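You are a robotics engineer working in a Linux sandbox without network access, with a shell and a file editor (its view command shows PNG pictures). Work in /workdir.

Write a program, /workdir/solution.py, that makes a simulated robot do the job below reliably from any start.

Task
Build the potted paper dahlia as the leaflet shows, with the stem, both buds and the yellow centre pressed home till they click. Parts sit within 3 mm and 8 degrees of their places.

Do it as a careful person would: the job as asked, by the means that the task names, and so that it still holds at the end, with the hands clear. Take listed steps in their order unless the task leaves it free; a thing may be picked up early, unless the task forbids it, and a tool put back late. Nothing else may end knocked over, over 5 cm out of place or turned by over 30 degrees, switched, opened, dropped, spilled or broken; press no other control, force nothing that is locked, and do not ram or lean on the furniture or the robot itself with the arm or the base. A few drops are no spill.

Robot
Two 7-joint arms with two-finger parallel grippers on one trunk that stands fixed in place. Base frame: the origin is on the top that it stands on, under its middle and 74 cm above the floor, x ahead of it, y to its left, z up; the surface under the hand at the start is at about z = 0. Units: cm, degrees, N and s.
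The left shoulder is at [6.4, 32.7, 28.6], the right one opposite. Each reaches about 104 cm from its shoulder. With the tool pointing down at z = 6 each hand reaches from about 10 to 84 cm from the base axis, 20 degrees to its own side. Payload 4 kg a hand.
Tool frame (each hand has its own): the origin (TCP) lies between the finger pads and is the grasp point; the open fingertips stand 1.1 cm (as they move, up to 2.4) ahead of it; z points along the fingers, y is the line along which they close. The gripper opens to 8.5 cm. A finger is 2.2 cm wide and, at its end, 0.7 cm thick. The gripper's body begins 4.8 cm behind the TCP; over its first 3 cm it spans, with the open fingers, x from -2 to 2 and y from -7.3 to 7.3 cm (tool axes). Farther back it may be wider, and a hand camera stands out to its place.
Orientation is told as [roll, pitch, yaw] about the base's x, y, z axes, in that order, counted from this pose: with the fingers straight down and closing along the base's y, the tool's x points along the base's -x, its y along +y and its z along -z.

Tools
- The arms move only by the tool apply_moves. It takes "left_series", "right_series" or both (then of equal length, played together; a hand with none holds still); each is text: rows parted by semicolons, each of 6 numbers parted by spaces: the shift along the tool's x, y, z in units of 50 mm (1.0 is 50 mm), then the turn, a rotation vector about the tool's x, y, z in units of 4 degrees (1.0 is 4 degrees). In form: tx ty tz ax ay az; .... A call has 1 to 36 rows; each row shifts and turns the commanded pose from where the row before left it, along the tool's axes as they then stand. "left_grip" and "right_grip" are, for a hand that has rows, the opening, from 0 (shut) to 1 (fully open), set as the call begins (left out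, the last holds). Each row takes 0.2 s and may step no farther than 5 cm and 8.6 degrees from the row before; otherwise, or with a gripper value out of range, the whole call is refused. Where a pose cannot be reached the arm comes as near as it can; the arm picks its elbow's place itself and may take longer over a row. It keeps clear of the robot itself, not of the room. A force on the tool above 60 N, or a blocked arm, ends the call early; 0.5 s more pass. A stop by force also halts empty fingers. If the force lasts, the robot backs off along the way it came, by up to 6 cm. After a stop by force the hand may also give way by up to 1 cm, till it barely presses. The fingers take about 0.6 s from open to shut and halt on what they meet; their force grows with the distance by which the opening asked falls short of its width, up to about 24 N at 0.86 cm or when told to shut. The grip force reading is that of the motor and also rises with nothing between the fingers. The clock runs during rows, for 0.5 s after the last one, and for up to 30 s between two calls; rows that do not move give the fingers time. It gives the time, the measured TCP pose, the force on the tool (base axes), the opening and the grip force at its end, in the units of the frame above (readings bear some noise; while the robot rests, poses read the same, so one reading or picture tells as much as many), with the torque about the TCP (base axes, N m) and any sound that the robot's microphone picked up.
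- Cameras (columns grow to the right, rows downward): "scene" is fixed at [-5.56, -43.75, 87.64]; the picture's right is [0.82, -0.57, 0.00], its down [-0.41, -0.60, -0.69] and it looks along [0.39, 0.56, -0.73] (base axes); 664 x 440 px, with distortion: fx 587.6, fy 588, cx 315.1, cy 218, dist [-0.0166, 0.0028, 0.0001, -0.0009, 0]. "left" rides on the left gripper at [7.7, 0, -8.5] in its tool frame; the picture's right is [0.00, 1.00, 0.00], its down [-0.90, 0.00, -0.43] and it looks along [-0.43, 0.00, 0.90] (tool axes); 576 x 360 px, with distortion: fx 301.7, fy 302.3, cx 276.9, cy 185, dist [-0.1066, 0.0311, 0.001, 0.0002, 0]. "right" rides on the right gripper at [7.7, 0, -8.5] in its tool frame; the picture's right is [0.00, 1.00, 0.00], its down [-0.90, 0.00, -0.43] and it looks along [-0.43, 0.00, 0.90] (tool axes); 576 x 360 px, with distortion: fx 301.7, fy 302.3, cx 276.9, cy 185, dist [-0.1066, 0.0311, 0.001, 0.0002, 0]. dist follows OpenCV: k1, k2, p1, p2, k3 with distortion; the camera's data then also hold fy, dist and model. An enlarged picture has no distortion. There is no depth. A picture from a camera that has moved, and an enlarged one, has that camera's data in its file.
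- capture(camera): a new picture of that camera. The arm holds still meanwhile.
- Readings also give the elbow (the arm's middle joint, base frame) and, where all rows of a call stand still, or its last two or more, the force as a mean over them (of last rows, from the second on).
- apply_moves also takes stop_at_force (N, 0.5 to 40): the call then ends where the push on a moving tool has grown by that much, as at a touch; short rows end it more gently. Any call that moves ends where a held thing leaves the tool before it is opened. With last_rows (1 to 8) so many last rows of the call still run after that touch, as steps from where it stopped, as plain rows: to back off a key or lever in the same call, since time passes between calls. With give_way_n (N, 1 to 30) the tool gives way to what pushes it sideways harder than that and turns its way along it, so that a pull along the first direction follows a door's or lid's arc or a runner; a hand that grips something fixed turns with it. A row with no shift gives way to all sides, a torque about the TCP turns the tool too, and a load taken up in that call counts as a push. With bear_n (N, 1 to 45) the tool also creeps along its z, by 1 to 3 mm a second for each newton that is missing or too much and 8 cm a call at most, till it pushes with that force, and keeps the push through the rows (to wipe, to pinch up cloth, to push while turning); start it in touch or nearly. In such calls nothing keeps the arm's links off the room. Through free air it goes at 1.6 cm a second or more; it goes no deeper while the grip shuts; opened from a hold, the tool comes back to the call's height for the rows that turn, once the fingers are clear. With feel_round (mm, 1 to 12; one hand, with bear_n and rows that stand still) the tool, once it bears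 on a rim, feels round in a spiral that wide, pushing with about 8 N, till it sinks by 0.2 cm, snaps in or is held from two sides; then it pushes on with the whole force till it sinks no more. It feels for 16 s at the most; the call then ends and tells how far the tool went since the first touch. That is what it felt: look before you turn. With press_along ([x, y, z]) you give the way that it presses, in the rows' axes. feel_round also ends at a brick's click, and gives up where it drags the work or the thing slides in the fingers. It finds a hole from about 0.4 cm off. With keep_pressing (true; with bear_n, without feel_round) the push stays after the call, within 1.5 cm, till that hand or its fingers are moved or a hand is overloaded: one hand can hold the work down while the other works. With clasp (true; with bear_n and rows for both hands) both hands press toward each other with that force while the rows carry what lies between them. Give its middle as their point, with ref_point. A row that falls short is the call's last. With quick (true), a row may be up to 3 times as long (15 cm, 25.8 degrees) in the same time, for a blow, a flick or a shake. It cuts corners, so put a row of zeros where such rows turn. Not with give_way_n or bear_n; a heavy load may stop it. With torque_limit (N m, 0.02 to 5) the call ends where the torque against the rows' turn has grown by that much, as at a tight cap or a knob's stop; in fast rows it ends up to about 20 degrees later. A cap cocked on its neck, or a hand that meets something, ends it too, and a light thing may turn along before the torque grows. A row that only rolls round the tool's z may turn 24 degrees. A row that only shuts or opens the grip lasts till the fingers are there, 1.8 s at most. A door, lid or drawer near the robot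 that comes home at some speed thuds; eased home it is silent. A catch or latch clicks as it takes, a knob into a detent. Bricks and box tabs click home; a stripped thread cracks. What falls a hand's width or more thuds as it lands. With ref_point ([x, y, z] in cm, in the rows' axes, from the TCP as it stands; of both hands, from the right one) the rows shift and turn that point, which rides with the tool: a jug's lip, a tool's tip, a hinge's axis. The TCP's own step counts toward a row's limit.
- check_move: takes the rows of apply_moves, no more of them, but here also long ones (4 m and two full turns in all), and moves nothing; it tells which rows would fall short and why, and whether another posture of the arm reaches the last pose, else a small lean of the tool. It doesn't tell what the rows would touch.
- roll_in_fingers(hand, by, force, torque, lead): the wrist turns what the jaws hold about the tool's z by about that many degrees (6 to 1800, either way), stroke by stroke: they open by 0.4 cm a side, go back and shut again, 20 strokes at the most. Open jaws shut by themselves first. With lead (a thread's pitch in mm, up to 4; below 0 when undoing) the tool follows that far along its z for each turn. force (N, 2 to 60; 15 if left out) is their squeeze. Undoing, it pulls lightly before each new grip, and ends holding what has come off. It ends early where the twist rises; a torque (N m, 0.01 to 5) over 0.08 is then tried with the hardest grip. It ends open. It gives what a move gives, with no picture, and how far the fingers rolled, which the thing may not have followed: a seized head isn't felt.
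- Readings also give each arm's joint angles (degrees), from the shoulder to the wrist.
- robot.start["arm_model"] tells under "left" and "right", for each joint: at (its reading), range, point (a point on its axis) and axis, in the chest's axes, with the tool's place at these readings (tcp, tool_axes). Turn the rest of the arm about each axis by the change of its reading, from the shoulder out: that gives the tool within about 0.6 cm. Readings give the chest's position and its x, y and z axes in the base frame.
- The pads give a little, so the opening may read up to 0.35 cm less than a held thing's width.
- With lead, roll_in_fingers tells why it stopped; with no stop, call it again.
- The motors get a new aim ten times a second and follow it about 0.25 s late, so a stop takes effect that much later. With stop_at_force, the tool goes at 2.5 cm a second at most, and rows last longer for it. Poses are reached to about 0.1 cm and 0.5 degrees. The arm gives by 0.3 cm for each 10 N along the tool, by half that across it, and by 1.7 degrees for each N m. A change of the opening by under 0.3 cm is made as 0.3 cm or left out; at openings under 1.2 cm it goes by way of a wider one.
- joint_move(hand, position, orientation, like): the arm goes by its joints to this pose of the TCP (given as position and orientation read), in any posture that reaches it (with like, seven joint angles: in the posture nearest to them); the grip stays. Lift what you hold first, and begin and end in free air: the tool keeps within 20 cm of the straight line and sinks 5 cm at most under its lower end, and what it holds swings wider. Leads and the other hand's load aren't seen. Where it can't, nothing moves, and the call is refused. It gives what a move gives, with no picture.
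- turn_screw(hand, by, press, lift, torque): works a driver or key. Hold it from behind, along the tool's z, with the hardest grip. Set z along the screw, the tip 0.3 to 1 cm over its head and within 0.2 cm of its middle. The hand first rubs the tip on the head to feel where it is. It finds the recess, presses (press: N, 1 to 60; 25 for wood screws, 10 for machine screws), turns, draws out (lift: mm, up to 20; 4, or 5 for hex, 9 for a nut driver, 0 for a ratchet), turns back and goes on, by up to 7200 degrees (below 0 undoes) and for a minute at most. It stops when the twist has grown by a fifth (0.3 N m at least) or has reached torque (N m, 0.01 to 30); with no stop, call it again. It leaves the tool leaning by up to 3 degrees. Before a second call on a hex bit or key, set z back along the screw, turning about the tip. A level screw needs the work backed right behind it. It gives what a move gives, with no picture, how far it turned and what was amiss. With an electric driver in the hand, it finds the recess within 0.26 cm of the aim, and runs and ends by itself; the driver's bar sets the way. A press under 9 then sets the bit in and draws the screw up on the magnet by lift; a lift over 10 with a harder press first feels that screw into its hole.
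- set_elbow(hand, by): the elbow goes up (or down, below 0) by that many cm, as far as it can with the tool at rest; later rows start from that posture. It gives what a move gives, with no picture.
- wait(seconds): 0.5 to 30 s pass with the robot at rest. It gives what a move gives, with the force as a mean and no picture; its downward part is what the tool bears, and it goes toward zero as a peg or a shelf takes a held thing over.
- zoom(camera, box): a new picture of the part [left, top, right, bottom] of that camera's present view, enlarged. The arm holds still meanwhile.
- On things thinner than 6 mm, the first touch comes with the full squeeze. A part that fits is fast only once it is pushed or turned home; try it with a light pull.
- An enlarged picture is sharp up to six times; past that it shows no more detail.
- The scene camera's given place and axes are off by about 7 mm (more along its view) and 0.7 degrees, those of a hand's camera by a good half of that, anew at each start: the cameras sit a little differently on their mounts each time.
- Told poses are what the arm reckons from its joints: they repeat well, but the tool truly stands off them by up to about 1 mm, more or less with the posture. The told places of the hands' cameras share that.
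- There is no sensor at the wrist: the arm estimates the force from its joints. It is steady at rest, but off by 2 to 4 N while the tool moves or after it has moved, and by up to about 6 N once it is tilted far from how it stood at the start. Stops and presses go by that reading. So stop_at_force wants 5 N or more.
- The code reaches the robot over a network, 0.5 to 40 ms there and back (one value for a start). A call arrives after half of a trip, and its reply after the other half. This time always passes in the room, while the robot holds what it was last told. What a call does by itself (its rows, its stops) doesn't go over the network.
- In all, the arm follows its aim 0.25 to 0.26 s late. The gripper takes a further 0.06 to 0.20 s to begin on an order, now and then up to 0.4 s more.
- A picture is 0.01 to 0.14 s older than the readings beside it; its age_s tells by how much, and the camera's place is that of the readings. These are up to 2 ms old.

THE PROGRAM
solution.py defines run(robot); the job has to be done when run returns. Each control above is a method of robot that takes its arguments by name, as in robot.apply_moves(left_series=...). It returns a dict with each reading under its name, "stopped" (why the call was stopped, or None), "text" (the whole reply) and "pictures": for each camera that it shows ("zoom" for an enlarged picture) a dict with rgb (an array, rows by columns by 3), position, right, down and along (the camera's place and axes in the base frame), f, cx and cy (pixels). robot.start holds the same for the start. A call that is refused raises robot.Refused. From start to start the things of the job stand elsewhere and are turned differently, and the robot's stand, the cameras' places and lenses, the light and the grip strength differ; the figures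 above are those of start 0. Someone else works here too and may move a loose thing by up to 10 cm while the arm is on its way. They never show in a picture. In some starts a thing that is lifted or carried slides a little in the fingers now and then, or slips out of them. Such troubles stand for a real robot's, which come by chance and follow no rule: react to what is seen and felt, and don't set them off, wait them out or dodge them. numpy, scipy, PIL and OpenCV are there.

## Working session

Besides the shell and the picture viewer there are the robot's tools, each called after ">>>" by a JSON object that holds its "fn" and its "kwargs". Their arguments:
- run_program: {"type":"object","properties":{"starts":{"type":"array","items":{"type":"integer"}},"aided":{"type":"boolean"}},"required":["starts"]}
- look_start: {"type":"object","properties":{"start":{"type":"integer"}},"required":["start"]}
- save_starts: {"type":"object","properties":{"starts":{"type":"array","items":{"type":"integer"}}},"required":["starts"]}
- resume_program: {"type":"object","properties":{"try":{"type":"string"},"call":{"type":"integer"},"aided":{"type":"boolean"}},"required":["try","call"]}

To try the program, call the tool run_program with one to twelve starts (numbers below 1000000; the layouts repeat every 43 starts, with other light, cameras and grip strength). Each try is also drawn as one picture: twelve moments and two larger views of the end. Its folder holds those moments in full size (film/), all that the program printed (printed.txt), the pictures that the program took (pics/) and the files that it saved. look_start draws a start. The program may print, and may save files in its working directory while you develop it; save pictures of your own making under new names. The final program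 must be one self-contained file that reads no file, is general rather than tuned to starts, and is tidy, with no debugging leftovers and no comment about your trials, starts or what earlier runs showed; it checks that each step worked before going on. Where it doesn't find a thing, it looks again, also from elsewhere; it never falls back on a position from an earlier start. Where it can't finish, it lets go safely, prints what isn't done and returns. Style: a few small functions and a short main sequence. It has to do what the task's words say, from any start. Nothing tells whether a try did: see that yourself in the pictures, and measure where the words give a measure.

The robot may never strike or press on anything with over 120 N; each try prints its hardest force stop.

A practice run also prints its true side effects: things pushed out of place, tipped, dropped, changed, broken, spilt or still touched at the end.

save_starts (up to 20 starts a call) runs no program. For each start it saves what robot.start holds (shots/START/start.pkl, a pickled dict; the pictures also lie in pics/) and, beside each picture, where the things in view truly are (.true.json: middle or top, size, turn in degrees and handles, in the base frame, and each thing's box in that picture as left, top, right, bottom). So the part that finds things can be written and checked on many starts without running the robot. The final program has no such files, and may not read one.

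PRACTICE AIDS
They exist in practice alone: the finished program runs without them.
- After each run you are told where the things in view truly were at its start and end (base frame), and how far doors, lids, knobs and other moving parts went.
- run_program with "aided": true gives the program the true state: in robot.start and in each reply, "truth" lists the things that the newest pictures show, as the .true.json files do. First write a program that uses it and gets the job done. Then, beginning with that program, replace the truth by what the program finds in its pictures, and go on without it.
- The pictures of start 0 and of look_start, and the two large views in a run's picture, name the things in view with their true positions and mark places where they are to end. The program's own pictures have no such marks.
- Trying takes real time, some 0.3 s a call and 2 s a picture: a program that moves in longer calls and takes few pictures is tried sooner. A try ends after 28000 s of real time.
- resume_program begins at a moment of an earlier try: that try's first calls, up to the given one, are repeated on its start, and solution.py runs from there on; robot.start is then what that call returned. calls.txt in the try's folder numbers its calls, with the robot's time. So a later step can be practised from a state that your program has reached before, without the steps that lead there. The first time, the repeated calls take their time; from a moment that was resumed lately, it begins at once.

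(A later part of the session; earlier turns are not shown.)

>>> {"fn": "run_program", "kwargs": {"starts": [1,2,3,5,7,10,20,22,26,36,37,41], "aided": true}}

```text
start 1: the program ran to its end; ended at 137 s after 53 calls; force stops 0; side effects: none; picture: runs/021_start1/film.png
truly, at the start (base frame, cm): plaster-filled pot middle [28.8, -5.4, 3.8], turned 57.0 degrees; leaf ring middle [47.4, 39.8, 0.7], turned 97.0 degrees; large petal ring middle [22.1, -36.5, 1.3], turned -95.0 degrees; medium petal ring middle [39.2, 18.2, 1.6], turned -6.0 degrees; small petal ring middle [15.4, 6.8, 1.6], turned 116.0 degrees; dahlia stem middle [42.5, -25.0, 8.6], turned -90.0 degrees; dahlia bud middle [53.7, -1.4, 0.8], turned 102.0 degrees; dahlia bud middle [50.9, -19.2, 0.8], turned 9.0 degrees; dahlia centre middle [46.8, -2.3, 1.0], turned 64.0 degrees; leaflet middle [67.4, 4.4, 13.3], turned -92.0 degrees; dye tub middle [72.0, -41.5, 2.7], turned -115.0 degrees; plaster tub middle [73.0, -53.0, 4.0], turned -90.0 degrees; drilled block middle [42.5, -25.0, 1.4], turned -90.0 degrees; dye tub middle [74.0, -36.0, 2.7], turned -80.0 degrees; dye tub middle [67.0, -63.0, 2.7], turned -70.0 degrees; dye tub middle [75.0, -61.5, 2.7], turned -85.0 degrees
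truly, at the end (base frame, cm): plaster-filled pot middle [28.8, -5.4, 3.8], turned 57.0 degrees; leaf ring middle [47.4, 39.8, 0.7], turned 97.0 degrees; large petal ring middle [22.1, -36.5, 1.3], turned -95.0 degrees; medium petal ring middle [39.2, 18.2, 1.6], turned -6.0 degrees; small petal ring middle [15.4, 6.8, 1.6], turned 116.0 degrees; dahlia stem middle [42.5, -25.0, 8.6], turned -90.0 degrees; dahlia bud middle [53.7, -1.4, 0.8], turned 102.0 degrees; dahlia bud middle [50.9, -19.2, 0.8], turned 9.0 degrees; dahlia centre middle [46.8, -2.3, 1.0], turned 64.0 degrees; drilled block middle [42.5, -25.0, 1.4], turned -90.0 degrees
TROUBLE medium ring [34. 11. 39.] [ 57.  30.  -0.  52.  -0.  99. -57.] the right arm found no way: it found no way there; nothing moved
small ring right True 61.9 [ 77.  13.  -0.  76.  -0.  91. -77.] [ 75.  26.  -2. 108.   1.  45. -77.] 
stem right True 70.5 [  12.    9.   -0.   71.   -0.  101. -132.] [  14.   14.    2.  106.   -1.   61. -132.] 
bud right True 77.3 [  29.   18.   -0.   70.   -2.   81. -105.] [  30.   35.   -0.   93.   -3.   40. -104.] 
centre right True 84.9 [  30.   14.   -0.   76.   -5.   83. -146.] [  32.   31.   -1.  102.   -6.   40. -144.] 
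leaf ring left True 112.7 [-9. 14.  0. 74.  0. 91.  9.] [-10.  28.  -0. 107.   0.  46.  10.] 
large ring left True 125.5 [  73.   30.    0.   51.   -4.   95. -134.] [  75.   62.    1.   36.   -5.   78. -134.] 
bud left True 134.4 [ 60.  29.   0.  54.  10.  83. -72.] [ 57.  46.   1.  74.  11.  46. -75.]

start 2: the program ran to its end; ended at 153 s after 57 calls; force stops 0; side effects: none; picture: runs/021_start2/film.png
truly, at the start (base frame, cm): plaster-filled pot middle [16.7, 15.0, 3.8], turned 77.0 degrees; leaf ring middle [23.8, 39.9, 0.7], turned -85.0 degrees; large petal ring middle [18.3, -20.1, 1.3], turned 6.0 degrees; medium petal ring middle [31.6, 8.3, 1.6], turned -11.0 degrees; small petal ring middle [39.7, 23.3, 1.6], turned 160.0 degrees; dahlia stem middle [39.1, -18.2, 8.6], turned -78.0 degrees; dahlia bud middle [30.7, -6.5, 0.8], turned -47.0 degrees; dahlia bud middle [45.5, 5.0, 0.8], turned -49.0 degrees; drilled block middle [39.1, -18.2, 1.4], turned -78.0 degrees; leaflet middle [64.1, 9.8, 13.3], turned -83.0 degrees; ribbon reel middle [58.5, 56.5, 1.1], turned -90.0 degrees; ribbon reel middle [56.5, 63.5, 1.1], turned -90.0 degrees; ribbon reel middle [51.0, 69.0, 1.1], turned -90.0 degrees; crepe fold middle [67.0, 55.0, 1.8], turned -89.0 degrees; ribbon reel middle [58.0, 70.0, 1.1], turned -90.0 degrees; crepe fold middle [67.0, 55.0, 0.6], turned -94.0 degrees
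truly, at the end (base frame, cm): plaster-filled pot middle [16.7, 15.0, 3.8], turned 77.0 degrees; leaf ring middle [23.8, 39.9, 0.7], turned -85.0 degrees; large petal ring middle [18.3, -20.1, 1.3], turned 6.0 degrees; medium petal ring middle [31.6, 8.3, 1.6], turned -11.0 degrees; small petal ring middle [39.7, 23.3, 1.6], turned 160.0 degrees; dahlia stem middle [39.1, -18.2, 8.6], turned -78.0 degrees; dahlia bud middle [30.7, -6.5, 0.8], turned -47.0 degrees; dahlia bud middle [45.5, 5.0, 0.8], turned -49.0 degrees; dahlia centre middle [15.0, 28.1, 1.0], turned 88.0 degrees; leaflet middle [64.1, 9.8, 13.3], turned -83.0 degrees
leaf ring right True 66.5 [  71.   31.   -0.   50.   -7.   89. -146.] [  73.   61.    0.   40.   -7.   70. -146.] 
medium ring right True 76.5 [ 58.  24.  -0.  60.  -0.  95. -58.] [ 57.  34.  -2.  93.   1.  53. -59.] 
small ring right True 82.7 [ 59.  30.  -0.  52.  -0.  99. -59.] [ 59.  57.  -1.  47.   1.  76. -59.] 
stem right True 92.7 [  24.    7.   -0.   72.   -0.  100. -144.] [  24.   12.   -0.  108.    0.   60. -144.] 
bud right True 100.4 [  72.   14.   -0.   77.   12.   96. -118.] [  65.   26.    1.  113.   17.   48. -124.] 
centre right True 107.8 [ 101.   33.   45.   55.  -26.   92. -158.] [ 101.   45.   36.   82.  -34.   55. -148.] 
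large ring left True 140.6 [ 77.  30.   0.  52.   0.  99. -77.] [ 76.  41.  -1.  80.   1.  59. -78.] 
bud left True 151.0 [58.  1. 30. 92. -6. 74. 22.] [ 41.  24.  14. 117. -22.  28.  38.]

start 3: the program ran to its end; ended at 152 s after 57 calls; force stops 0; side effects: none; picture: runs/021_start3/film.png
truly, at the start (base frame, cm): plaster-filled pot middle [28.8, -17.3, 3.8], turned -98.0 degrees; leaf ring middle [22.0, 4.9, 0.7], turned 149.0 degrees; large petal ring middle [23.6, -53.9, 1.3], turned 159.0 degrees; medium petal ring middle [46.3, -4.4, 1.6], turned 87.0 degrees; small petal ring middle [16.8, -25.9, 1.6], turned 1.0 degrees; dahlia stem middle [42.6, -44.6, 8.6], turned -84.0 degrees; dahlia bud middle [14.2, -14.7, 0.8], turned 153.0 degrees; dahlia bud middle [17.8, -38.8, 0.8], turned -131.0 degrees; dahlia centre middle [40.9, -29.6, 1.0], turned 110.0 degrees; drilled block middle [42.6, -44.6, 1.4], turned -84.0 degrees; leaflet middle [66.7, -21.6, 13.3], turned -95.0 degrees; dye tub middle [72.0, -56.5, 2.7], turned -115.0 degrees; ribbon reel middle [63.5, 31.5, 1.1], turned -90.0 degrees
truly, at the end (base frame, cm): plaster-filled pot middle [28.8, -17.3, 3.8], turned -98.0 degrees; leaf ring middle [22.0, 4.9, 0.7], turned 149.0 degrees; large petal ring middle [23.6, -53.9, 1.3], turned 159.0 degrees; medium petal ring middle [46.3, -4.4, 1.6], turned 87.0 degrees; small petal ring middle [16.8, -25.9, 1.6], turned 1.0 degrees; dahlia stem middle [42.6, -44.6, 8.6], turned -84.0 degrees; dahlia bud middle [14.2, -14.7, 0.8], turned 153.0 degrees; dahlia bud middle [17.8, -38.8, 0.8], turned -131.0 degrees; dahlia centre middle [40.9, -29.6, 1.0], turned 110.0 degrees
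leaf ring right True 60.8 [ 67.  13.  -0.  76.  -0.  91. -67.] [ 66.  27.  -2. 108.   1.  45. -68.] 
large ring right True 71.3 [-49.   3.  -0.  88.   0.  95.   4.] [-48.  17.   2. 125.   0.  44.   5.] 
medium ring right True 80.4 [ 35.  26.  -0.  58.  -0.  96. -35.] [ 35.  35.  -1.  92.   1.  53. -36.] 
stem right True 89.0 [ -18.   10.   -0.   69.   -0.  101. -102.] [ -15.   15.    3.  104.   -1.   61. -101.] 
centre right True 96.5 [-10.  11.  -0.  80.  -8.  94. -60.] [ -6.  24.  -2. 115. -10.  45. -57.] 
small ring left True 127.8 [  77.   30.    0.   51.   -3.   93. -152.] [  78.   43.    1.   77.   -4.   55. -150.] 
bud left True 138.3 [ 75.  30.   0.  51.  -3. 101. -48.] [ 75.  38.  -2.  87.  -2.  58. -48.] 
bud left True 149.6 [ 59.  37.   0.  43. -23.  92.  70.] [ 65.  53.  -4.  61. -22.  57.  74.]

start 5: the program ran to its end; ended at 138 s after 51 calls; force stops 0; side effects: none; picture: runs/021_start5/film.png
truly, at the start (base frame, cm): plaster-filled pot middle [24.9, -17.5, 3.8], turned -10.0 degrees; leaf ring middle [32.6, -48.4, 0.7], turned -6.0 degrees; large petal ring middle [36.8, 2.7, 1.3], turned -142.0 degrees; medium petal ring middle [3.8, -46.3, 1.6], turned 112.0 degrees; small petal ring middle [17.1, -37.9, 1.6], turned 42.0 degrees; dahlia stem middle [10.2, 1.5, 8.6], turned 79.0 degrees; dahlia bud middle [11.1, -18.4, 0.8], turned 90.0 degrees; dahlia bud middle [5.2, 16.3, 0.8], turned 22.0 degrees; dahlia centre middle [1.4, -26.3, 1.0], turned -63.0 degrees
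truly, at the end (base frame, cm): plaster-filled pot middle [24.9, -17.5, 3.8], turned -10.0 degrees; leaf ring middle [32.6, -48.4, 0.7], turned -6.0 degrees; large petal ring middle [36.8, 2.7, 1.3], turned -142.0 degrees; medium petal ring middle [3.8, -46.3, 1.6], turned 112.0 degrees; small petal ring middle [17.1, -37.9, 1.6], turned 42.0 degrees; dahlia stem middle [10.2, 1.5, 8.6], turned 79.0 degrees; dahlia bud middle [11.1, -18.4, 0.8], turned 90.0 degrees; dahlia bud middle [5.2, 16.3, 0.8], turned 22.0 degrees; dahlia centre middle [1.4, -26.3, 1.0], turned -63.0 degrees; leaflet middle [-17.6, -25.7, 13.3], turned 95.0 degrees
no plan bud
leaf ring right True 57.0 [-30.   8.  -0.  83.   0.  95.   0.] [-31.  21.  -1. 120.   0.  46.   0.] 
medium ring right True 65.6 [-103.   12.   -0.   83.   -1.  109.   -2.] [-101.   20.    2.  129.   -2.   56.   -1.] 
bud right True 80.9 [ 98.  22.  -0.  63.   4.  93. 104.] [ 94.  34.  -3.  95.   7.  50. 101.] 
large ring left True 103.6 [ 45.  16.   0.  72.   0.  92. -45.] [ 44.  29.  -2. 104.   1.  47. -46.] 
small ring left True 112.1 [  71.   31.    0.   50.  -12.   96. -102.] [  74.   64.    0.   32.  -12.   81. -103.] 
stem left True 124.8 [ 82.   1.   0.  79.   0. 100.  38.] [ 71.   7. -12. 114.   2.  59.  36.] 
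centre left True 135.2 [109.  32.   0.  49.  13.  99. 138.] [104.  46.  -1.  74.  16.  61. 133.]

start 7: the program ran to its end; ended at 142 s after 57 calls; force stops 0; side effects: none; picture: runs/021_start7/film.png
truly, at the start (base frame, cm): plaster-filled pot middle [35.0, -1.4, 3.8], turned -63.0 degrees; leaf ring middle [24.6, 44.9, 0.7], turned -5.0 degrees; large petal ring middle [13.7, -15.1, 1.3], turned -2.0 degrees; medium petal ring middle [15.4, 16.4, 1.6], turned -166.0 degrees; small petal ring middle [37.2, 19.5, 1.6], turned 65.0 degrees; dahlia stem middle [38.8, -22.3, 8.6], turned -84.0 degrees; dahlia bud middle [48.2, -30.1, 0.8], turned 30.0 degrees; dahlia bud middle [45.6, -7.3, 0.8], turned -95.0 degrees; dahlia centre middle [21.7, 5.6, 1.0], turned 53.0 degrees; leaflet middle [66.3, 1.9, 13.3], turned -89.0 degrees; drilled block middle [38.8, -22.3, 1.4], turned -84.0 degrees
truly, at the end (base frame, cm): plaster-filled pot middle [35.0, -1.4, 3.8], turned -63.0 degrees; leaf ring middle [24.6, 44.9, 0.7], turned -5.0 degrees; large petal ring middle [13.7, -15.1, 1.3], turned -2.0 degrees; medium petal ring middle [15.4, 16.4, 1.6], turned -166.0 degrees; small petal ring middle [37.2, 19.5, 1.6], turned 65.0 degrees; dahlia stem middle [38.8, -22.3, 8.6], turned -84.0 degrees; dahlia bud middle [48.2, -30.1, 0.8], turned 30.0 degrees; dahlia bud middle [45.6, -7.3, 0.8], turned -95.0 degrees; dahlia centre middle [21.7, 5.6, 1.0], turned 53.0 degrees
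leaf ring right True 53.1 [  68.   34.   -0.   47.  -11.   84. -143.] [  72.   64.    1.   33.  -12.   67. -143.] 
medium ring right True 61.9 [ 79.  27.  -0.  56.  -0.  97. -79.] [ 78.  36.  -1.  90.   1.  54. -80.] 
small ring right True 68.6 [ 59.  30.  -0.  52.  -0.  99. -59.] [ 60.  49.   1.  63.  -1.  68. -59.] 
stem right True 78.2 [  18.    5.   -0.   75.   -0.  100. -138.] [  20.   10.    3.  111.   -1.   59. -137.] 
bud right True 93.2 [21. -7. 30. 99. -6. 76. 40.] [ 12.  19.  23. 127. -37.  28.  71.] 
large ring left True 111.3 [81. 24.  0. 60.  0. 96. 39.] [79. 35. -2. 93.  1. 52. 38.] 
bud left True 125.2 [  34.   31.    0.   50.   -9.  105. -123.] [  38.   47.    0.   69.   -9.   70. -121.] 
centre left True 139.6 [76.  8.  0. 83.  7. 94. 51.] [ 73.  22.   2. 120.  10.  44.  49.]

start 10: the program ran to its end; ended at 150 s after 57 calls; force stops 0; side effects: none; picture: runs/021_start10/film.png
truly, at the start (base frame, cm): plaster-filled pot middle [13.8, 18.7, 3.8], turned -177.0 degrees; leaf ring middle [23.3, 42.0, 0.7], turned 79.0 degrees; large petal ring middle [9.8, -17.6, 1.3], turned 76.0 degrees; medium petal ring middle [25.7, 3.9, 1.6], turned 28.0 degrees; small petal ring middle [43.1, 36.0, 1.6], turned -10.0 degrees; dahlia stem middle [39.1, -15.6, 8.6], turned -113.0 degrees; dahlia bud middle [41.0, 16.6, 0.8], turned -145.0 degrees; dahlia bud middle [43.7, -1.4, 0.8], turned -165.0 degrees; dahlia centre middle [36.4, 8.8, 1.0], turned -48.0 degrees; leaflet middle [61.9, 6.1, 13.3], turned -94.0 degrees; drilled block middle [39.1, -15.6, 1.4], turned -113.0 degrees; ribbon reel middle [58.5, 56.5, 1.1], turned -90.0 degrees; ribbon reel middle [51.0, 69.0, 1.1], turned -90.0 degrees; ribbon reel middle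 [56.5, 63.5, 1.1], turned -90.0 degrees; ribbon reel middle [58.0, 70.0, 1.1], turned -90.0 degrees
truly, at the end (base frame, cm): plaster-filled pot middle [13.8, 18.7, 3.8], turned -177.0 degrees; leaf ring middle [23.3, 42.0, 0.7], turned 79.0 degrees; large petal ring middle [9.8, -17.6, 1.3], turned 76.0 degrees; medium petal ring middle [25.7, 3.9, 1.6], turned 28.0 degrees; small petal ring middle [43.1, 36.0, 1.6], turned -10.0 degrees; dahlia stem middle [39.1, -15.6, 8.6], turned -113.0 degrees; dahlia bud middle [41.0, 16.6, 0.8], turned -145.0 degrees; dahlia bud middle [43.7, -1.4, 0.8], turned -165.0 degrees; dahlia centre middle [36.4, 8.8, 1.0], turned -48.0 degrees; leaflet middle [61.9, 6.1, 13.3], turned -94.0 degrees; drilled block middle [39.1, -15.6, 1.4], turned -113.0 degrees
leaf ring right True 58.4 [74. 31. -0. 50. -3. 87. 15.] [75. 63. -2. 35. -1. 70. 15.] 
medium ring right True 67.9 [ 62.  14.  -0.  75.  -0.  91. -62.] [ 62.  27.  -0. 106.   0.  47. -62.] 
stem right True 77.6 [  28.    9.   -0.   71.   -0.  101. -148.] [  29.   14.    2.  106.   -1.   61. -147.] 
centre right True 93.8 [ 65.  31.  -0.  51.   8. 102.  68.] [60. 41. -2. 83. 11. 60. 64.] 
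large ring left True 117.8 [  86.   28.    0.   55.    0.   98. -101.] [  85.   37.   -1.   89.    0.   54. -101.] 
small ring left True 134.6 [ -5.   8.   0.  83.   0.  89. 125.] [ -5.  23.  -0. 115.   0.  42. 125.] 
bud left True 141.2 [  7.  26.   0.  59. -10. 105. 136.] [  9.  33.  -4. 100. -10.  57. 138.] 
bud left True 147.8 [ 29.  32.   0.  49. -10. 109. 134.] [ 32.  47.  -2.  71.  -9.  72. 136.]

start 20: the program ran to its end; ended at 141 s after 57 calls; force stops 0; side effects: none; picture: runs/021_start20/film.png
truly, at the start (base frame, cm): plaster-filled pot middle [35.4, 3.6, 3.8], turned 33.0 degrees; leaf ring middle [39.6, 28.0, 0.7], turned -152.0 degrees; large petal ring middle [24.7, -30.4, 1.3], turned 12.0 degrees; medium petal ring middle [10.0, 14.0, 1.6], turned 134.0 degrees; small petal ring middle [49.6, -5.9, 1.6], turned 128.0 degrees; dahlia stem middle [41.8, -31.8, 8.6], turned -107.0 degrees; dahlia bud middle [49.5, -25.4, 0.8], turned 21.0 degrees; dahlia bud middle [50.5, -16.4, 0.8], turned 6.0 degrees; dahlia centre middle [23.7, -16.3, 1.0], turned 141.0 degrees; leaflet middle [67.9, 1.8, 13.3], turned -88.0 degrees; drilled block middle [41.8, -31.8, 1.4], turned -107.0 degrees; dye tub middle [72.0, -46.5, 2.7], turned -115.0 degrees; plaster tub middle [73.0, -58.0, 4.0], turned -90.0 degrees; dye tub middle [74.0, -41.0, 2.7], turned -80.0 degrees; dye tub middle [67.0, -68.0, 2.7], turned -70.0 degrees; dye tub middle [75.0, -66.5, 2.7], turned -85.0 degrees
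truly, at the end (base frame, cm): plaster-filled pot middle [35.4, 3.6, 3.8], turned 33.0 degrees; leaf ring middle [39.6, 28.0, 0.7], turned -152.0 degrees; large petal ring middle [24.7, -30.4, 1.3], turned 12.0 degrees; medium petal ring middle [10.0, 14.0, 1.6], turned 134.0 degrees; small petal ring middle [49.6, -5.9, 1.6], turned 128.0 degrees; dahlia stem middle [41.8, -31.8, 8.6], turned -107.0 degrees; dahlia bud middle [49.5, -25.4, 0.8], turned 21.0 degrees; dahlia bud middle [50.5, -16.4, 0.8], turned 6.0 degrees; dahlia centre middle [23.7, -16.3, 1.0], turned 141.0 degrees; drilled block middle [41.8, -31.8, 1.4], turned -107.0 degrees
leaf ring right True 61.5 [ 61.  30.  -0.  52.  -0.  99. -61.] [ 61.  66.   2.  28.  -2.  87. -60.] 
medium ring right True 68.3 [ 85.  22.  -0.  64.  -0.  94. -85.] [ 84.  33.  -2.  96.   1.  51. -86.] 
small ring right True 76.9 [  32.   29.   -0.   53.   -0.   98. -152.] [  32.   37.    1.   87.   -0.   55. -152.] 
stem right True 83.7 [   2.    7.   -0.   73.   -0.  100. -122.] [   4.   12.    3.  108.   -0.   60. -121.] 
large ring left True 111.7 [74. 30.  0. 52.  0. 99. 46.] [72. 58. -3. 45.  2. 77. 46.] 
bud left True 124.5 [ 67.  33.   0.  48.  14.  89. -90.] [ 63.  55.   2.  55.  13.  60. -91.] 
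bud left True 130.7 [ 73.  34.   0.  49.  24.  92. -77.] [ 65.  47.   3.  75.  26.  53. -84.] 
centre left True 138.4 [ 70.  30.   0.  52.   1.  98. -31.] [ 69.  39.  -1.  85.   1.  55. -32.]

start 22: the program ran to its end; ended at 126 s after 52 calls; force stops 0; side effects: none; picture: runs/021_start22/film.png
truly, at the start (base frame, cm): plaster-filled pot middle [27.5, -0.1, 3.8], turned 176.0 degrees; leaf ring middle [32.2, 47.9, 0.7], turned -130.0 degrees; large petal ring middle [27.9, -20.8, 1.3], turned -143.0 degrees; medium petal ring middle [37.5, 25.4, 1.6], turned 172.0 degrees; small petal ring middle [18.7, 15.7, 1.6], turned -35.0 degrees; dahlia stem middle [46.8, -16.1, 8.6], turned -85.0 degrees; dahlia bud middle [42.3, -27.4, 0.8], turned -78.0 degrees; dahlia bud middle [51.5, -5.7, 0.8], turned 37.0 degrees; dahlia centre middle [13.7, 0.1, 1.0], turned 11.0 degrees; leaflet middle [69.5, 2.2, 13.3], turned -94.0 degrees; drilled block middle [46.8, -16.1, 1.4], turned -85.0 degrees
truly, at the end (base frame, cm): plaster-filled pot middle [27.5, -0.1, 3.8], turned 176.0 degrees; leaf ring middle [32.2, 47.9, 0.7], turned -130.0 degrees; large petal ring middle [27.9, -20.8, 1.3], turned -143.0 degrees; medium petal ring middle [37.5, 25.4, 1.6], turned 172.0 degrees; small petal ring middle [18.7, 15.7, 1.6], turned -35.0 degrees; dahlia stem middle [46.8, -16.1, 8.6], turned -85.0 degrees; dahlia bud middle [42.3, -27.4, 0.8], turned -78.0 degrees; dahlia bud middle [51.5, -5.7, 0.8], turned 37.0 degrees; dahlia centre middle [13.7, 0.1, 1.0], turned 11.0 degrees; drilled block middle [46.8, -16.1, 1.4], turned -85.0 degrees; leaflet middle [69.5, 2.2, 13.3], turned -94.0 degrees
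no plan centre
medium ring right True 52.9 [ 62.  30.  -0.  52.  -0.  99. -62.] [ 62.  58.   1.  44.  -1.  78. -61.] 
small ring right True 59.2 [ 75.  27.  -0.  56.  -0.  97. -75.] [ 74.  36.  -2.  90.   2.  54. -77.] 
leaf ring left True 83.9 [-30.   7.   0.  84.  -0.  95.  -0.] [-31.  20.  -1. 121.   1.  45.  -1.] 
large ring left True 93.7 [68. 30.  0. 52.  0. 99. 52.] [66. 46. -3. 71.  2. 63. 51.] 
stem left True 101.4 [ 50.  14.   0.  64.   0. 102.  70.] [50. 51. -1. 42.  1. 88. 70.] 
bud left True 110.2 [53. 32.  0. 50. -6. 85. 25.] [54. 47. -2. 71. -6. 48. 26.] 
bud left True 123.1 [ 58.  33.   0.  49.  15. 100. -93.] [ 53.  46.   1.  71.  16.  63. -97.]

start 26: the program ran to its end; ended at 130 s after 52 calls; force stops 0; side effects: none; picture: runs/021_start26/film.png
truly, at the start (base frame, cm): plaster-filled pot middle [25.7, 9.4, 3.8], turned -72.0 degrees; leaf ring middle [16.4, 49.4, 0.7], turned -87.0 degrees; large petal ring middle [18.9, -10.9, 1.3], turned 19.0 degrees; medium petal ring middle [31.9, 26.2, 1.6], turned -105.0 degrees; small petal ring middle [13.0, 22.2, 1.6], turned -78.0 degrees; dahlia stem middle [35.7, -9.4, 8.6], turned -91.0 degrees; dahlia bud middle [39.7, 9.7, 0.8], turned 138.0 degrees; dahlia bud middle [36.6, -23.6, 0.8], turned -138.0 degrees; dahlia centre middle [46.4, 0.1, 1.0], turned -152.0 degrees; drilled block middle [35.7, -9.4, 1.4], turned -91.0 degrees; leaflet middle [60.3, 4.8, 13.3], turned -92.0 degrees; dye tub middle [69.0, -21.0, 2.7], turned -80.0 degrees
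truly, at the end (base frame, cm): plaster-filled pot middle [25.7, 9.4, 3.8], turned -72.0 degrees; leaf ring middle [16.4, 49.4, 0.7], turned -87.0 degrees; large petal ring middle [18.9, -10.9, 1.3], turned 19.0 degrees; medium petal ring middle [31.9, 26.2, 1.6], turned -105.0 degrees; small petal ring middle [13.0, 22.2, 1.6], turned -78.0 degrees; dahlia stem middle [35.7, -9.4, 8.6], turned -91.0 degrees; dahlia bud middle [39.7, 9.7, 0.8], turned 138.0 degrees; dahlia bud middle [36.6, -23.6, 0.8], turned -138.0 degrees; dahlia centre middle [46.4, 0.1, 1.0], turned -152.0 degrees; drilled block middle [35.7, -9.4, 1.4], turned -91.0 degrees; leaflet middle [60.3, 4.8, 13.3], turned -92.0 degrees
no plan centre
medium ring right True 49.9 [ 66.  30.  -0.  52.  -0.  99. -66.] [ 66.  55.   1.  51.  -1.  74. -66.] 
small ring right True 59.2 [  78.   27.   -0.   56.   -4.   93. -139.] [  79.   39.   -1.   85.   -4.   52. -137.] 
stem right True 66.4 [  38.   10.   -0.   70.   -0.  101. -158.] [  39.   15.    1.  105.   -0.   61. -158.] 
bud right True 84.9 [ 34.  32.  -0.  49. -14. 102. 102.] [ 36.  43.  -5.  80. -12.  60. 105.] 
leaf ring left True 102.5 [-59.  11.   0.  82.  -0. 105.  -1.] [-57.  20.   3. 126.  -2.  53.   1.] 
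large ring left True 113.7 [ 74.  20.   0.  67.   0.  93. -74.] [ 72.  32.  -2.  99.   1.  50. -75.] 
bud left True 127.5 [ 46.  32.   0.  49. -14.  99.  90.] [ 51.  52.  -0.  58. -15.  69.  92.]

start 36: the program ran to its end; ended at 121 s after 52 calls; force stops 0; side effects: none; picture: runs/021_start36/film.png
truly, at the start (base frame, cm): plaster-filled pot middle [35.9, -1.3, 3.8], turned 13.0 degrees; leaf ring middle [39.3, 36.2, 0.7], turned -2.0 degrees; large petal ring middle [25.5, -21.1, 1.3], turned -164.0 degrees; medium petal ring middle [44.6, 15.8, 1.6], turned -108.0 degrees; small petal ring middle [13.6, 17.1, 1.6], turned 108.0 degrees; dahlia stem middle [42.5, -20.0, 8.6], turned -90.0 degrees; dahlia bud middle [46.7, -20.1, 0.8], turned -29.0 degrees; dahlia bud middle [46.6, -32.7, 0.8], turned 169.0 degrees; dahlia centre middle [54.5, -21.9, 1.0], turned 176.0 degrees; drilled block middle [42.5, -20.0, 1.4], turned -90.0 degrees; leaflet middle [65.9, 3.2, 13.3], turned -96.0 degrees
truly, at the end (base frame, cm): plaster-filled pot middle [35.9, -1.3, 3.8], turned 13.0 degrees; leaf ring middle [39.3, 36.2, 0.7], turned -2.0 degrees; large petal ring middle [25.5, -21.1, 1.3], turned -164.0 degrees; medium petal ring middle [44.6, 15.8, 1.6], turned -108.0 degrees; small petal ring middle [13.6, 17.1, 1.6], turned 108.0 degrees; dahlia stem middle [42.5, -20.0, 8.6], turned -90.0 degrees; dahlia bud middle [46.7, -20.1, 0.8], turned -29.0 degrees; dahlia bud middle [46.6, -32.7, 0.8], turned 169.0 degrees; dahlia centre middle [54.5, -21.9, 1.0], turned 176.0 degrees; leaflet middle [65.9, 3.2, 13.3], turned -96.0 degrees
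no plan bud
small ring right True 54.3 [ 81.  28.  -0.  55.  -0.  97. -81.] [ 80.  36.  -1.  89.   0.  55. -82.] 
stem right True 62.5 [  20.   11.   -0.   68.   -0.  101. -140.] [  20.   15.    1.  103.   -0.   61. -139.] 
bud right True 74.4 [ -1.  22.  -0.  64.  -1.  98. -10.] [ -1.  31.  -1. 100.  -0.  53. -10.] 
centre right True 80.2 [  0.  23.  -0.  63. -10.  92.  -4.] [  3.  35.  -3.  94. -11.  48.  -1.] 
leaf ring left True 101.1 [-5.  3.  0. 88.  0. 89.  5.] [ -6.  19.  -1. 122.   0.  39.   5.] 
large ring left True 109.7 [70. 30.  0. 52.  0. 99. 50.] [69. 45. -2. 73.  2. 62. 49.] 
medium ring left True 118.8 [ 24.  15.   0.  74.   0.  91. -24.] [ 24.  28.   0. 106.  -0.  47. -24.]

start 37: the program ran to its end; ended at 130 s after 52 calls; force stops 0; side effects: none; picture: runs/021_start37/film.png
truly, at the start (base frame, cm): plaster-filled pot middle [34.0, 8.2, 3.8], turned 88.0 degrees; leaf ring middle [36.0, 50.6, 0.7], turned 5.0 degrees; large petal ring middle [18.4, -17.5, 1.3], turned -174.0 degrees; medium petal ring middle [40.0, 28.1, 1.6], turned -50.0 degrees; small petal ring middle [18.9, 20.2, 1.6], turned -89.0 degrees; dahlia stem middle [33.5, -13.0, 8.6], turned -86.0 degrees; dahlia bud middle [27.8, 30.2, 0.8], turned 49.0 degrees; dahlia bud middle [37.6, -15.8, 0.8], turned -43.0 degrees; dahlia centre middle [19.8, -1.1, 1.0], turned 98.0 degrees; leaflet middle [61.1, 8.1, 13.3], turned -85.0 degrees; drilled block middle [33.5, -13.0, 1.4], turned -86.0 degrees; ribbon reel middle [58.5, 61.5, 1.1], turned -90.0 degrees; crepe fold middle [67.0, 60.0, 1.8], turned -89.0 degrees; crepe fold middle [67.0, 60.0, 0.6], turned -94.0 degrees; ribbon reel middle [56.5, 68.5, 1.1], turned -90.0 degrees; dye tub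 middle [69.0, -21.0, 2.7], turned -80.0 degrees
truly, at the end (base frame, cm): plaster-filled pot middle [34.0, 8.2, 3.8], turned 88.0 degrees; leaf ring middle [36.0, 50.6, 0.7], turned 5.0 degrees; large petal ring middle [18.4, -17.5, 1.3], turned -174.0 degrees; medium petal ring middle [40.0, 28.1, 1.6], turned -50.0 degrees; small petal ring middle [18.9, 20.2, 1.6], turned -89.0 degrees; dahlia stem middle [33.5, -13.0, 8.6], turned -86.0 degrees; dahlia bud middle [27.8, 30.2, 0.8], turned 49.0 degrees; dahlia bud middle [37.6, -15.8, 0.8], turned -43.0 degrees; dahlia centre middle [19.8, -1.1, 1.0], turned 98.0 degrees; drilled block middle [33.5, -13.0, 1.4], turned -86.0 degrees
no plan bud
medium ring right True 61.3 [ 61.  30.  -0.  52.  -0.  99. -61.] [ 61.  66.   1.  26.  -1.  88. -60.] 
small ring right True 67.7 [ 76.  30.  -0.  52.  -0.  99. -76.] [ 76.  41.  -0.  79.   0.  59. -76.] 
stem right True 77.1 [  36.    4.   -0.   76.   -0.  100. -156.] [  35.   10.   -1.  111.    0.   59. -156.] 
bud right True 88.5 [ 86.  14.  -0.  79.  15.  67. -40.] [ 80.  38.   2.  92.  21.  30. -47.] 
leaf ring left True 110.2 [-30.   5.   0.  86.   0.  89.  30.] [-30.  20.   1. 120.  -0.  40.  31.] 
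large ring left True 120.3 [76. 30.  0. 52.  0. 99. 44.] [75. 38. -2. 86.  2. 56. 42.] 
centre left True 127.3 [ 71.  22.   0.  64.   2. 103.  11.] [ 68.  30.  -3. 103.   4.  55.   9.]

start 41: the program ran to its end; ended at 134 s after 57 calls; force stops 0; side effects: none; picture: runs/021_start41/film.png
truly, at the start (base frame, cm): plaster-filled pot middle [26.9, 7.6, 3.8], turned 90.0 degrees; leaf ring middle [28.8, 46.3, 0.7], turned 63.0 degrees; large petal ring middle [23.9, -21.3, 1.3], turned 88.0 degrees; medium petal ring middle [34.0, 24.7, 1.6], turned 100.0 degrees; small petal ring middle [22.9, 24.1, 1.6], turned 23.0 degrees; dahlia stem middle [41.0, -19.7, 8.6], turned -116.0 degrees; dahlia bud middle [34.9, -3.4, 0.8], turned -62.0 degrees; dahlia bud middle [44.7, 6.8, 0.8], turned -176.0 degrees; dahlia centre middle [8.3, 6.7, 1.0], turned -7.0 degrees; drilled block middle [41.0, -19.7, 1.4], turned -116.0 degrees; leaflet middle [65.8, 6.4, 13.3], turned -105.0 degrees; dye tub middle [74.0, -26.0, 2.7], turned -80.0 degrees; dye tub middle [72.0, -31.5, 2.7], turned -115.0 degrees; ribbon reel middle [63.5, 56.5, 1.1], turned -90.0 degrees
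truly, at the end (base frame, cm): plaster-filled pot middle [26.9, 7.6, 3.8], turned 90.0 degrees; leaf ring middle [28.8, 46.3, 0.7], turned 63.0 degrees; large petal ring middle [23.9, -21.3, 1.3], turned 88.0 degrees; medium petal ring middle [34.0, 24.7, 1.6], turned 100.0 degrees; small petal ring middle [22.9, 24.1, 1.6], turned 23.0 degrees; dahlia stem middle [41.0, -19.7, 8.6], turned -116.0 degrees; dahlia bud middle [34.9, -3.4, 0.8], turned -62.0 degrees; dahlia bud middle [44.7, 6.8, 0.8], turned -176.0 degrees; dahlia centre middle [8.3, 6.7, 1.0], turned -7.0 degrees; drilled block middle [41.0, -19.7, 1.4], turned -116.0 degrees
medium ring right True 49.6 [ 64.  30.  -0.  52.  -0.  99. -64.] [ 64.  54.   0.  52.   0.  74. -64.] 
small ring right True 56.0 [ 74.  30.  -0.  52.  -0.  99. -74.] [ 73.  47.  -1.  67.   1.  66. -74.] 
stem right True 65.1 [  21.    9.   -0.   70.   -0.  101. -141.] [  22.   14.    2.  106.   -1.   60. -140.] 
bud right True 80.7 [55. 18. -0. 70.  4. 94. 63.] [ 52.  29.  -2. 104.   7.  49.  60.] 
bud right True 91.4 [ 42.  30.  -0.  51.  -3. 102. -38.] [ 42.  47.  -0.  68.  -2.  68. -38.] 
centre right True 103.2 [86. 11. -0. 78. -1. 90. 87.] [ 84.  26.  -3. 111.   0.  43.  86.] 
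leaf ring left True 122.5 [-25.  11.   0.  81.   2. 101.  10.] [-27.  21.   0. 120.   3.  50.  10.] 
large ring left True 132.1 [72. 30.  0. 52.  0. 99. 48.] [71. 44. -1. 73.  1. 62. 48.]
```

```bash
cd /workdir; grep -H -E "TROUBLE|MOVED|no plan|False|Error" runs/021*/printed.txt | cut -c1-220 | head -30; cat runs/021_start1/printed.txt | cut -c1-200
```

```text
runs/021_start1/printed.txt:TROUBLE medium ring [34. 11. 39.] [ 57.  30.  -0.  52.  -0.  99. -57.] the right arm found no way: it found no way there; nothing moved
runs/021_start22/printed.txt:no plan centre
runs/021_start26/printed.txt:no plan centre
runs/021_start36/printed.txt:no plan bud
runs/021_start37/printed.txt:no plan bud
runs/021_start5/printed.txt:no plan bud
TROUBLE medium ring [34. 11. 39.] [ 57.  30.  -0.  52.  -0.  99. -57.] the right arm found no way: it found no way there; nothing moved
small ring right True 61.9 [ 77.  13.  -0.  76.  -0.  91. -77.] [ 75.  26.  -2. 108.   1.  45. -77.] 
stem right True 70.5 [  12.    9.   -0.   71.   -0.  101. -132.] [  14.   14.    2.  106.   -1.   61. -132.] 
bud right True 77.3 [  29.   18.   -0.   70.   -2.   81. -105.] [  30.   35.   -0.   93.   -3.   40. -104.] 
centre right True 84.9 [  30.   14.   -0.   76.   -5.   83. -146.] [  32.   31.   -1.  102.   -6.   40. -144.] 
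leaf ring left True 112.7 [-9. 14.  0. 74.  0. 91.  9.] [-10.  28.  -0. 107.   0.  46.  10.] 
large ring left True 125.5 [  73.   30.    0.   51.   -4.   95. -134.] [  75.   62.    1.   36.   -5.   78. -134.] 
bud left True 134.4 [ 60.  29.   0.  54.  10.  83. -72.] [ 57.  46.   1.  74.  11.  46. -75.] 
```

```bash
cd /workdir; cat > data.py <<'EOF'
import glob,pickle,numpy as np,cv2
def load(pattern): 
    out=[]
    for f in sorted(glob.glob('/workdir/runs/'+pattern)):
        d=pickle.load(open(f,'rb')); d['file']=f[14:]; d['start']=int(f.split('start')[1].split('/')[0]); out.append(d)
    return out
def sheet(ims,cols,scale=1.0,out='/workdir/pics/m1.png'):
    ims=[cv2.resize(np.ascontiguousarray(i),None,fx=scale,fy=scale,interpolation=cv2.INTER_AREA if scale<1 else cv2.INTER_CUBIC) for i in ims]
    h=max(i.shape[0] for i in ims);w=max(i.shape[1] for i in ims); W=np.zeros((h*((len(ims)+cols-1)//cols),w*cols,3),np.uint8)
    for k,i in enumerate(ims): W[k//cols*h:k//cols*h+i.shape[0],k%cols*w:k%cols*w+i.shape[1]]=i if i.ndim==3 else i[...,None]
    cv2.imwrite(out,W[...,::-1])
EOF
python3 - <<'EOF'
from data import *
D=load('021_start5/*survey.pkl')+load('021_start36/*survey.pkl')+load('021_start10/*survey.pkl')
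sheet([d['rgb'] for d in D],4,0.72)
print([k for k in D[0] if k not in('rgb','truth')], D[0]['dist'],D[0].get('age_s'))
F=load('021_start[12]/*fing.pkl'); sheet([d['rgb'] for d in F[:2]],2,1.3,'pics/m2.png'); print(F[0]['rgb'].shape,F[0]['f'],F[0]['cx'],F[0]['cy'],F[0]['along'],D[0]['along'])
EOF
```

```text
['position', 'right', 'down', 'along', 'f', 'cx', 'cy', 'fy', 'dist', 'model', 'age_s', 'tag', 'hand', 'pose', 'gap', 'file', 'start'] [-0.1066  0.0311  0.001   0.0002  0.    ] 0.116
(358, 576, 3) 404.4 283.3 92.2 [-0.0017  0.4293 -0.9032] [-0.003   0.4336 -0.9011]
```

View /workdir/pics/m1.png

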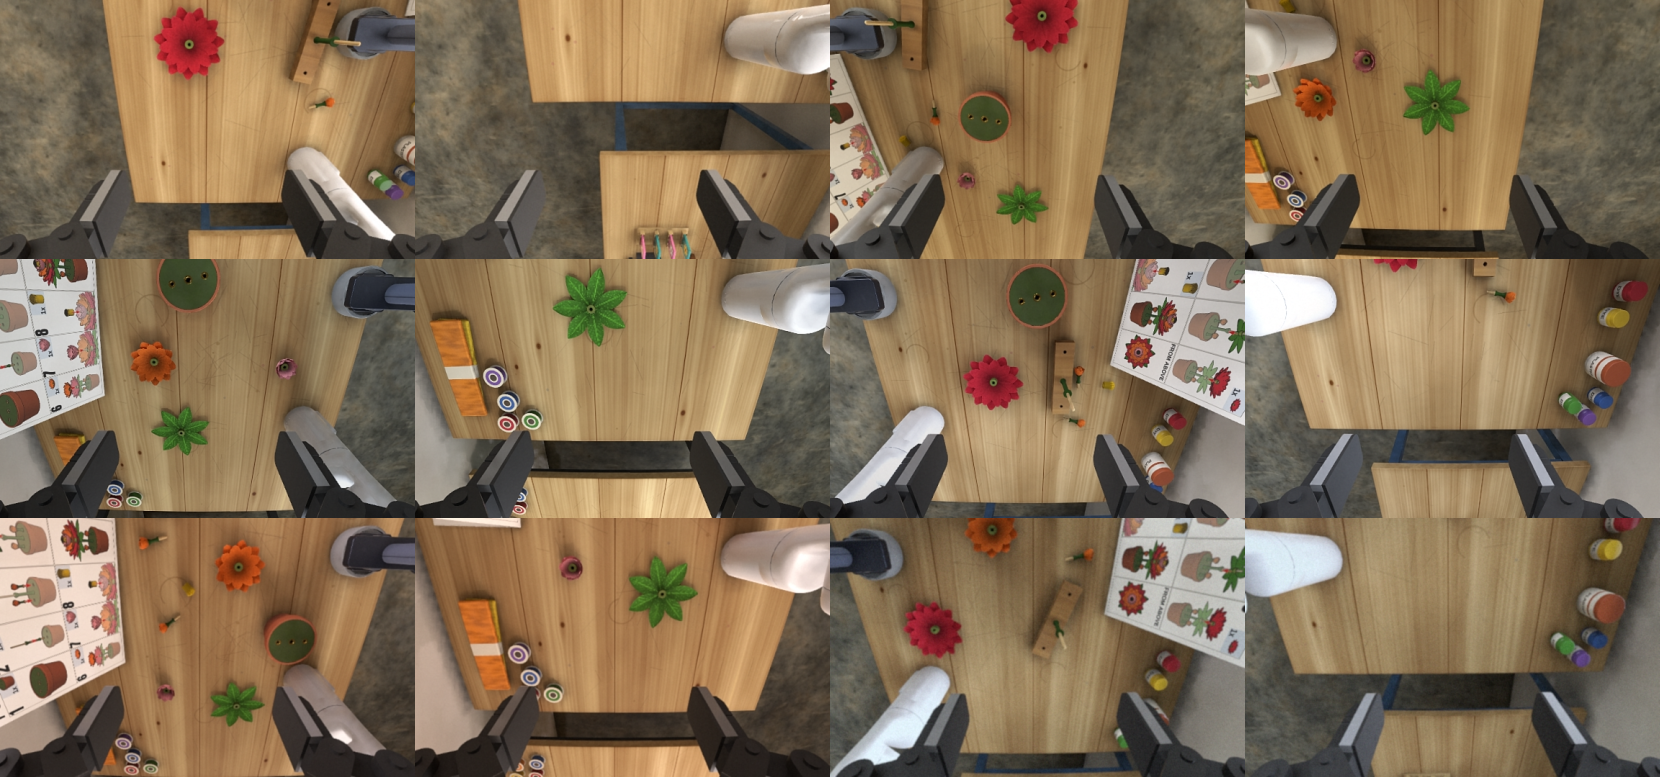

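View /workdir/pics/m2.png

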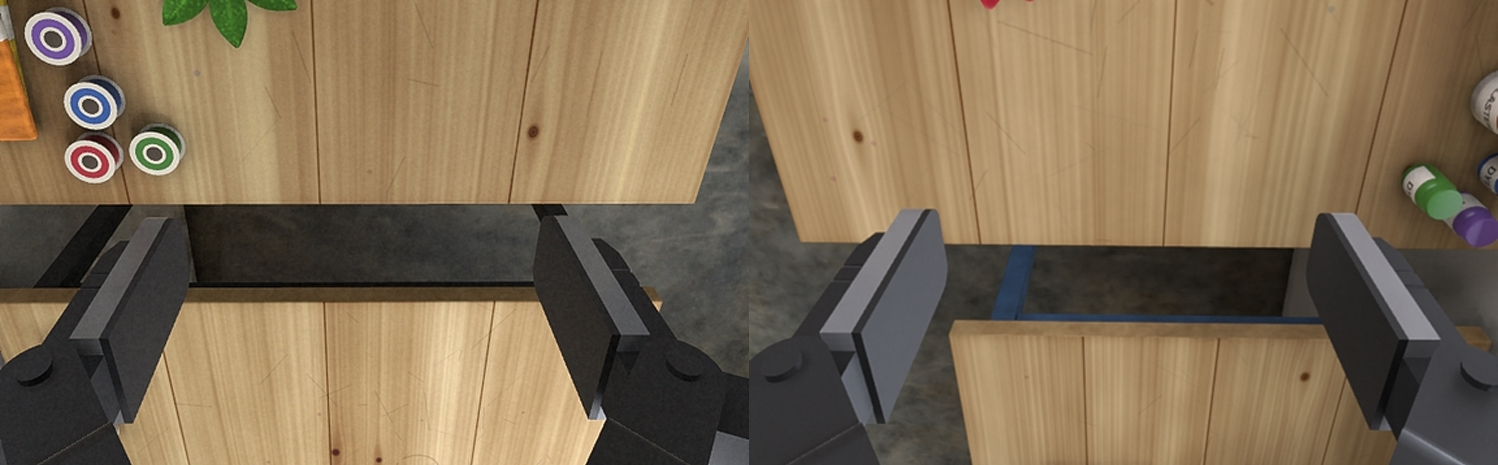

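```bash
cd /workdir; python3 - <<'EOF'
from data import *
D=load('021_*/*near.pkl')
ims=[]
for k in ['stem','bud','leaf ring','large ring','medium ring','small ring','centre']:
    ims+=[d['rgb'][:,108:468] for d in D if d['kind']==k][:8]
sheet(ims,8,0.56)
EOF
```

```text
(no output)
```

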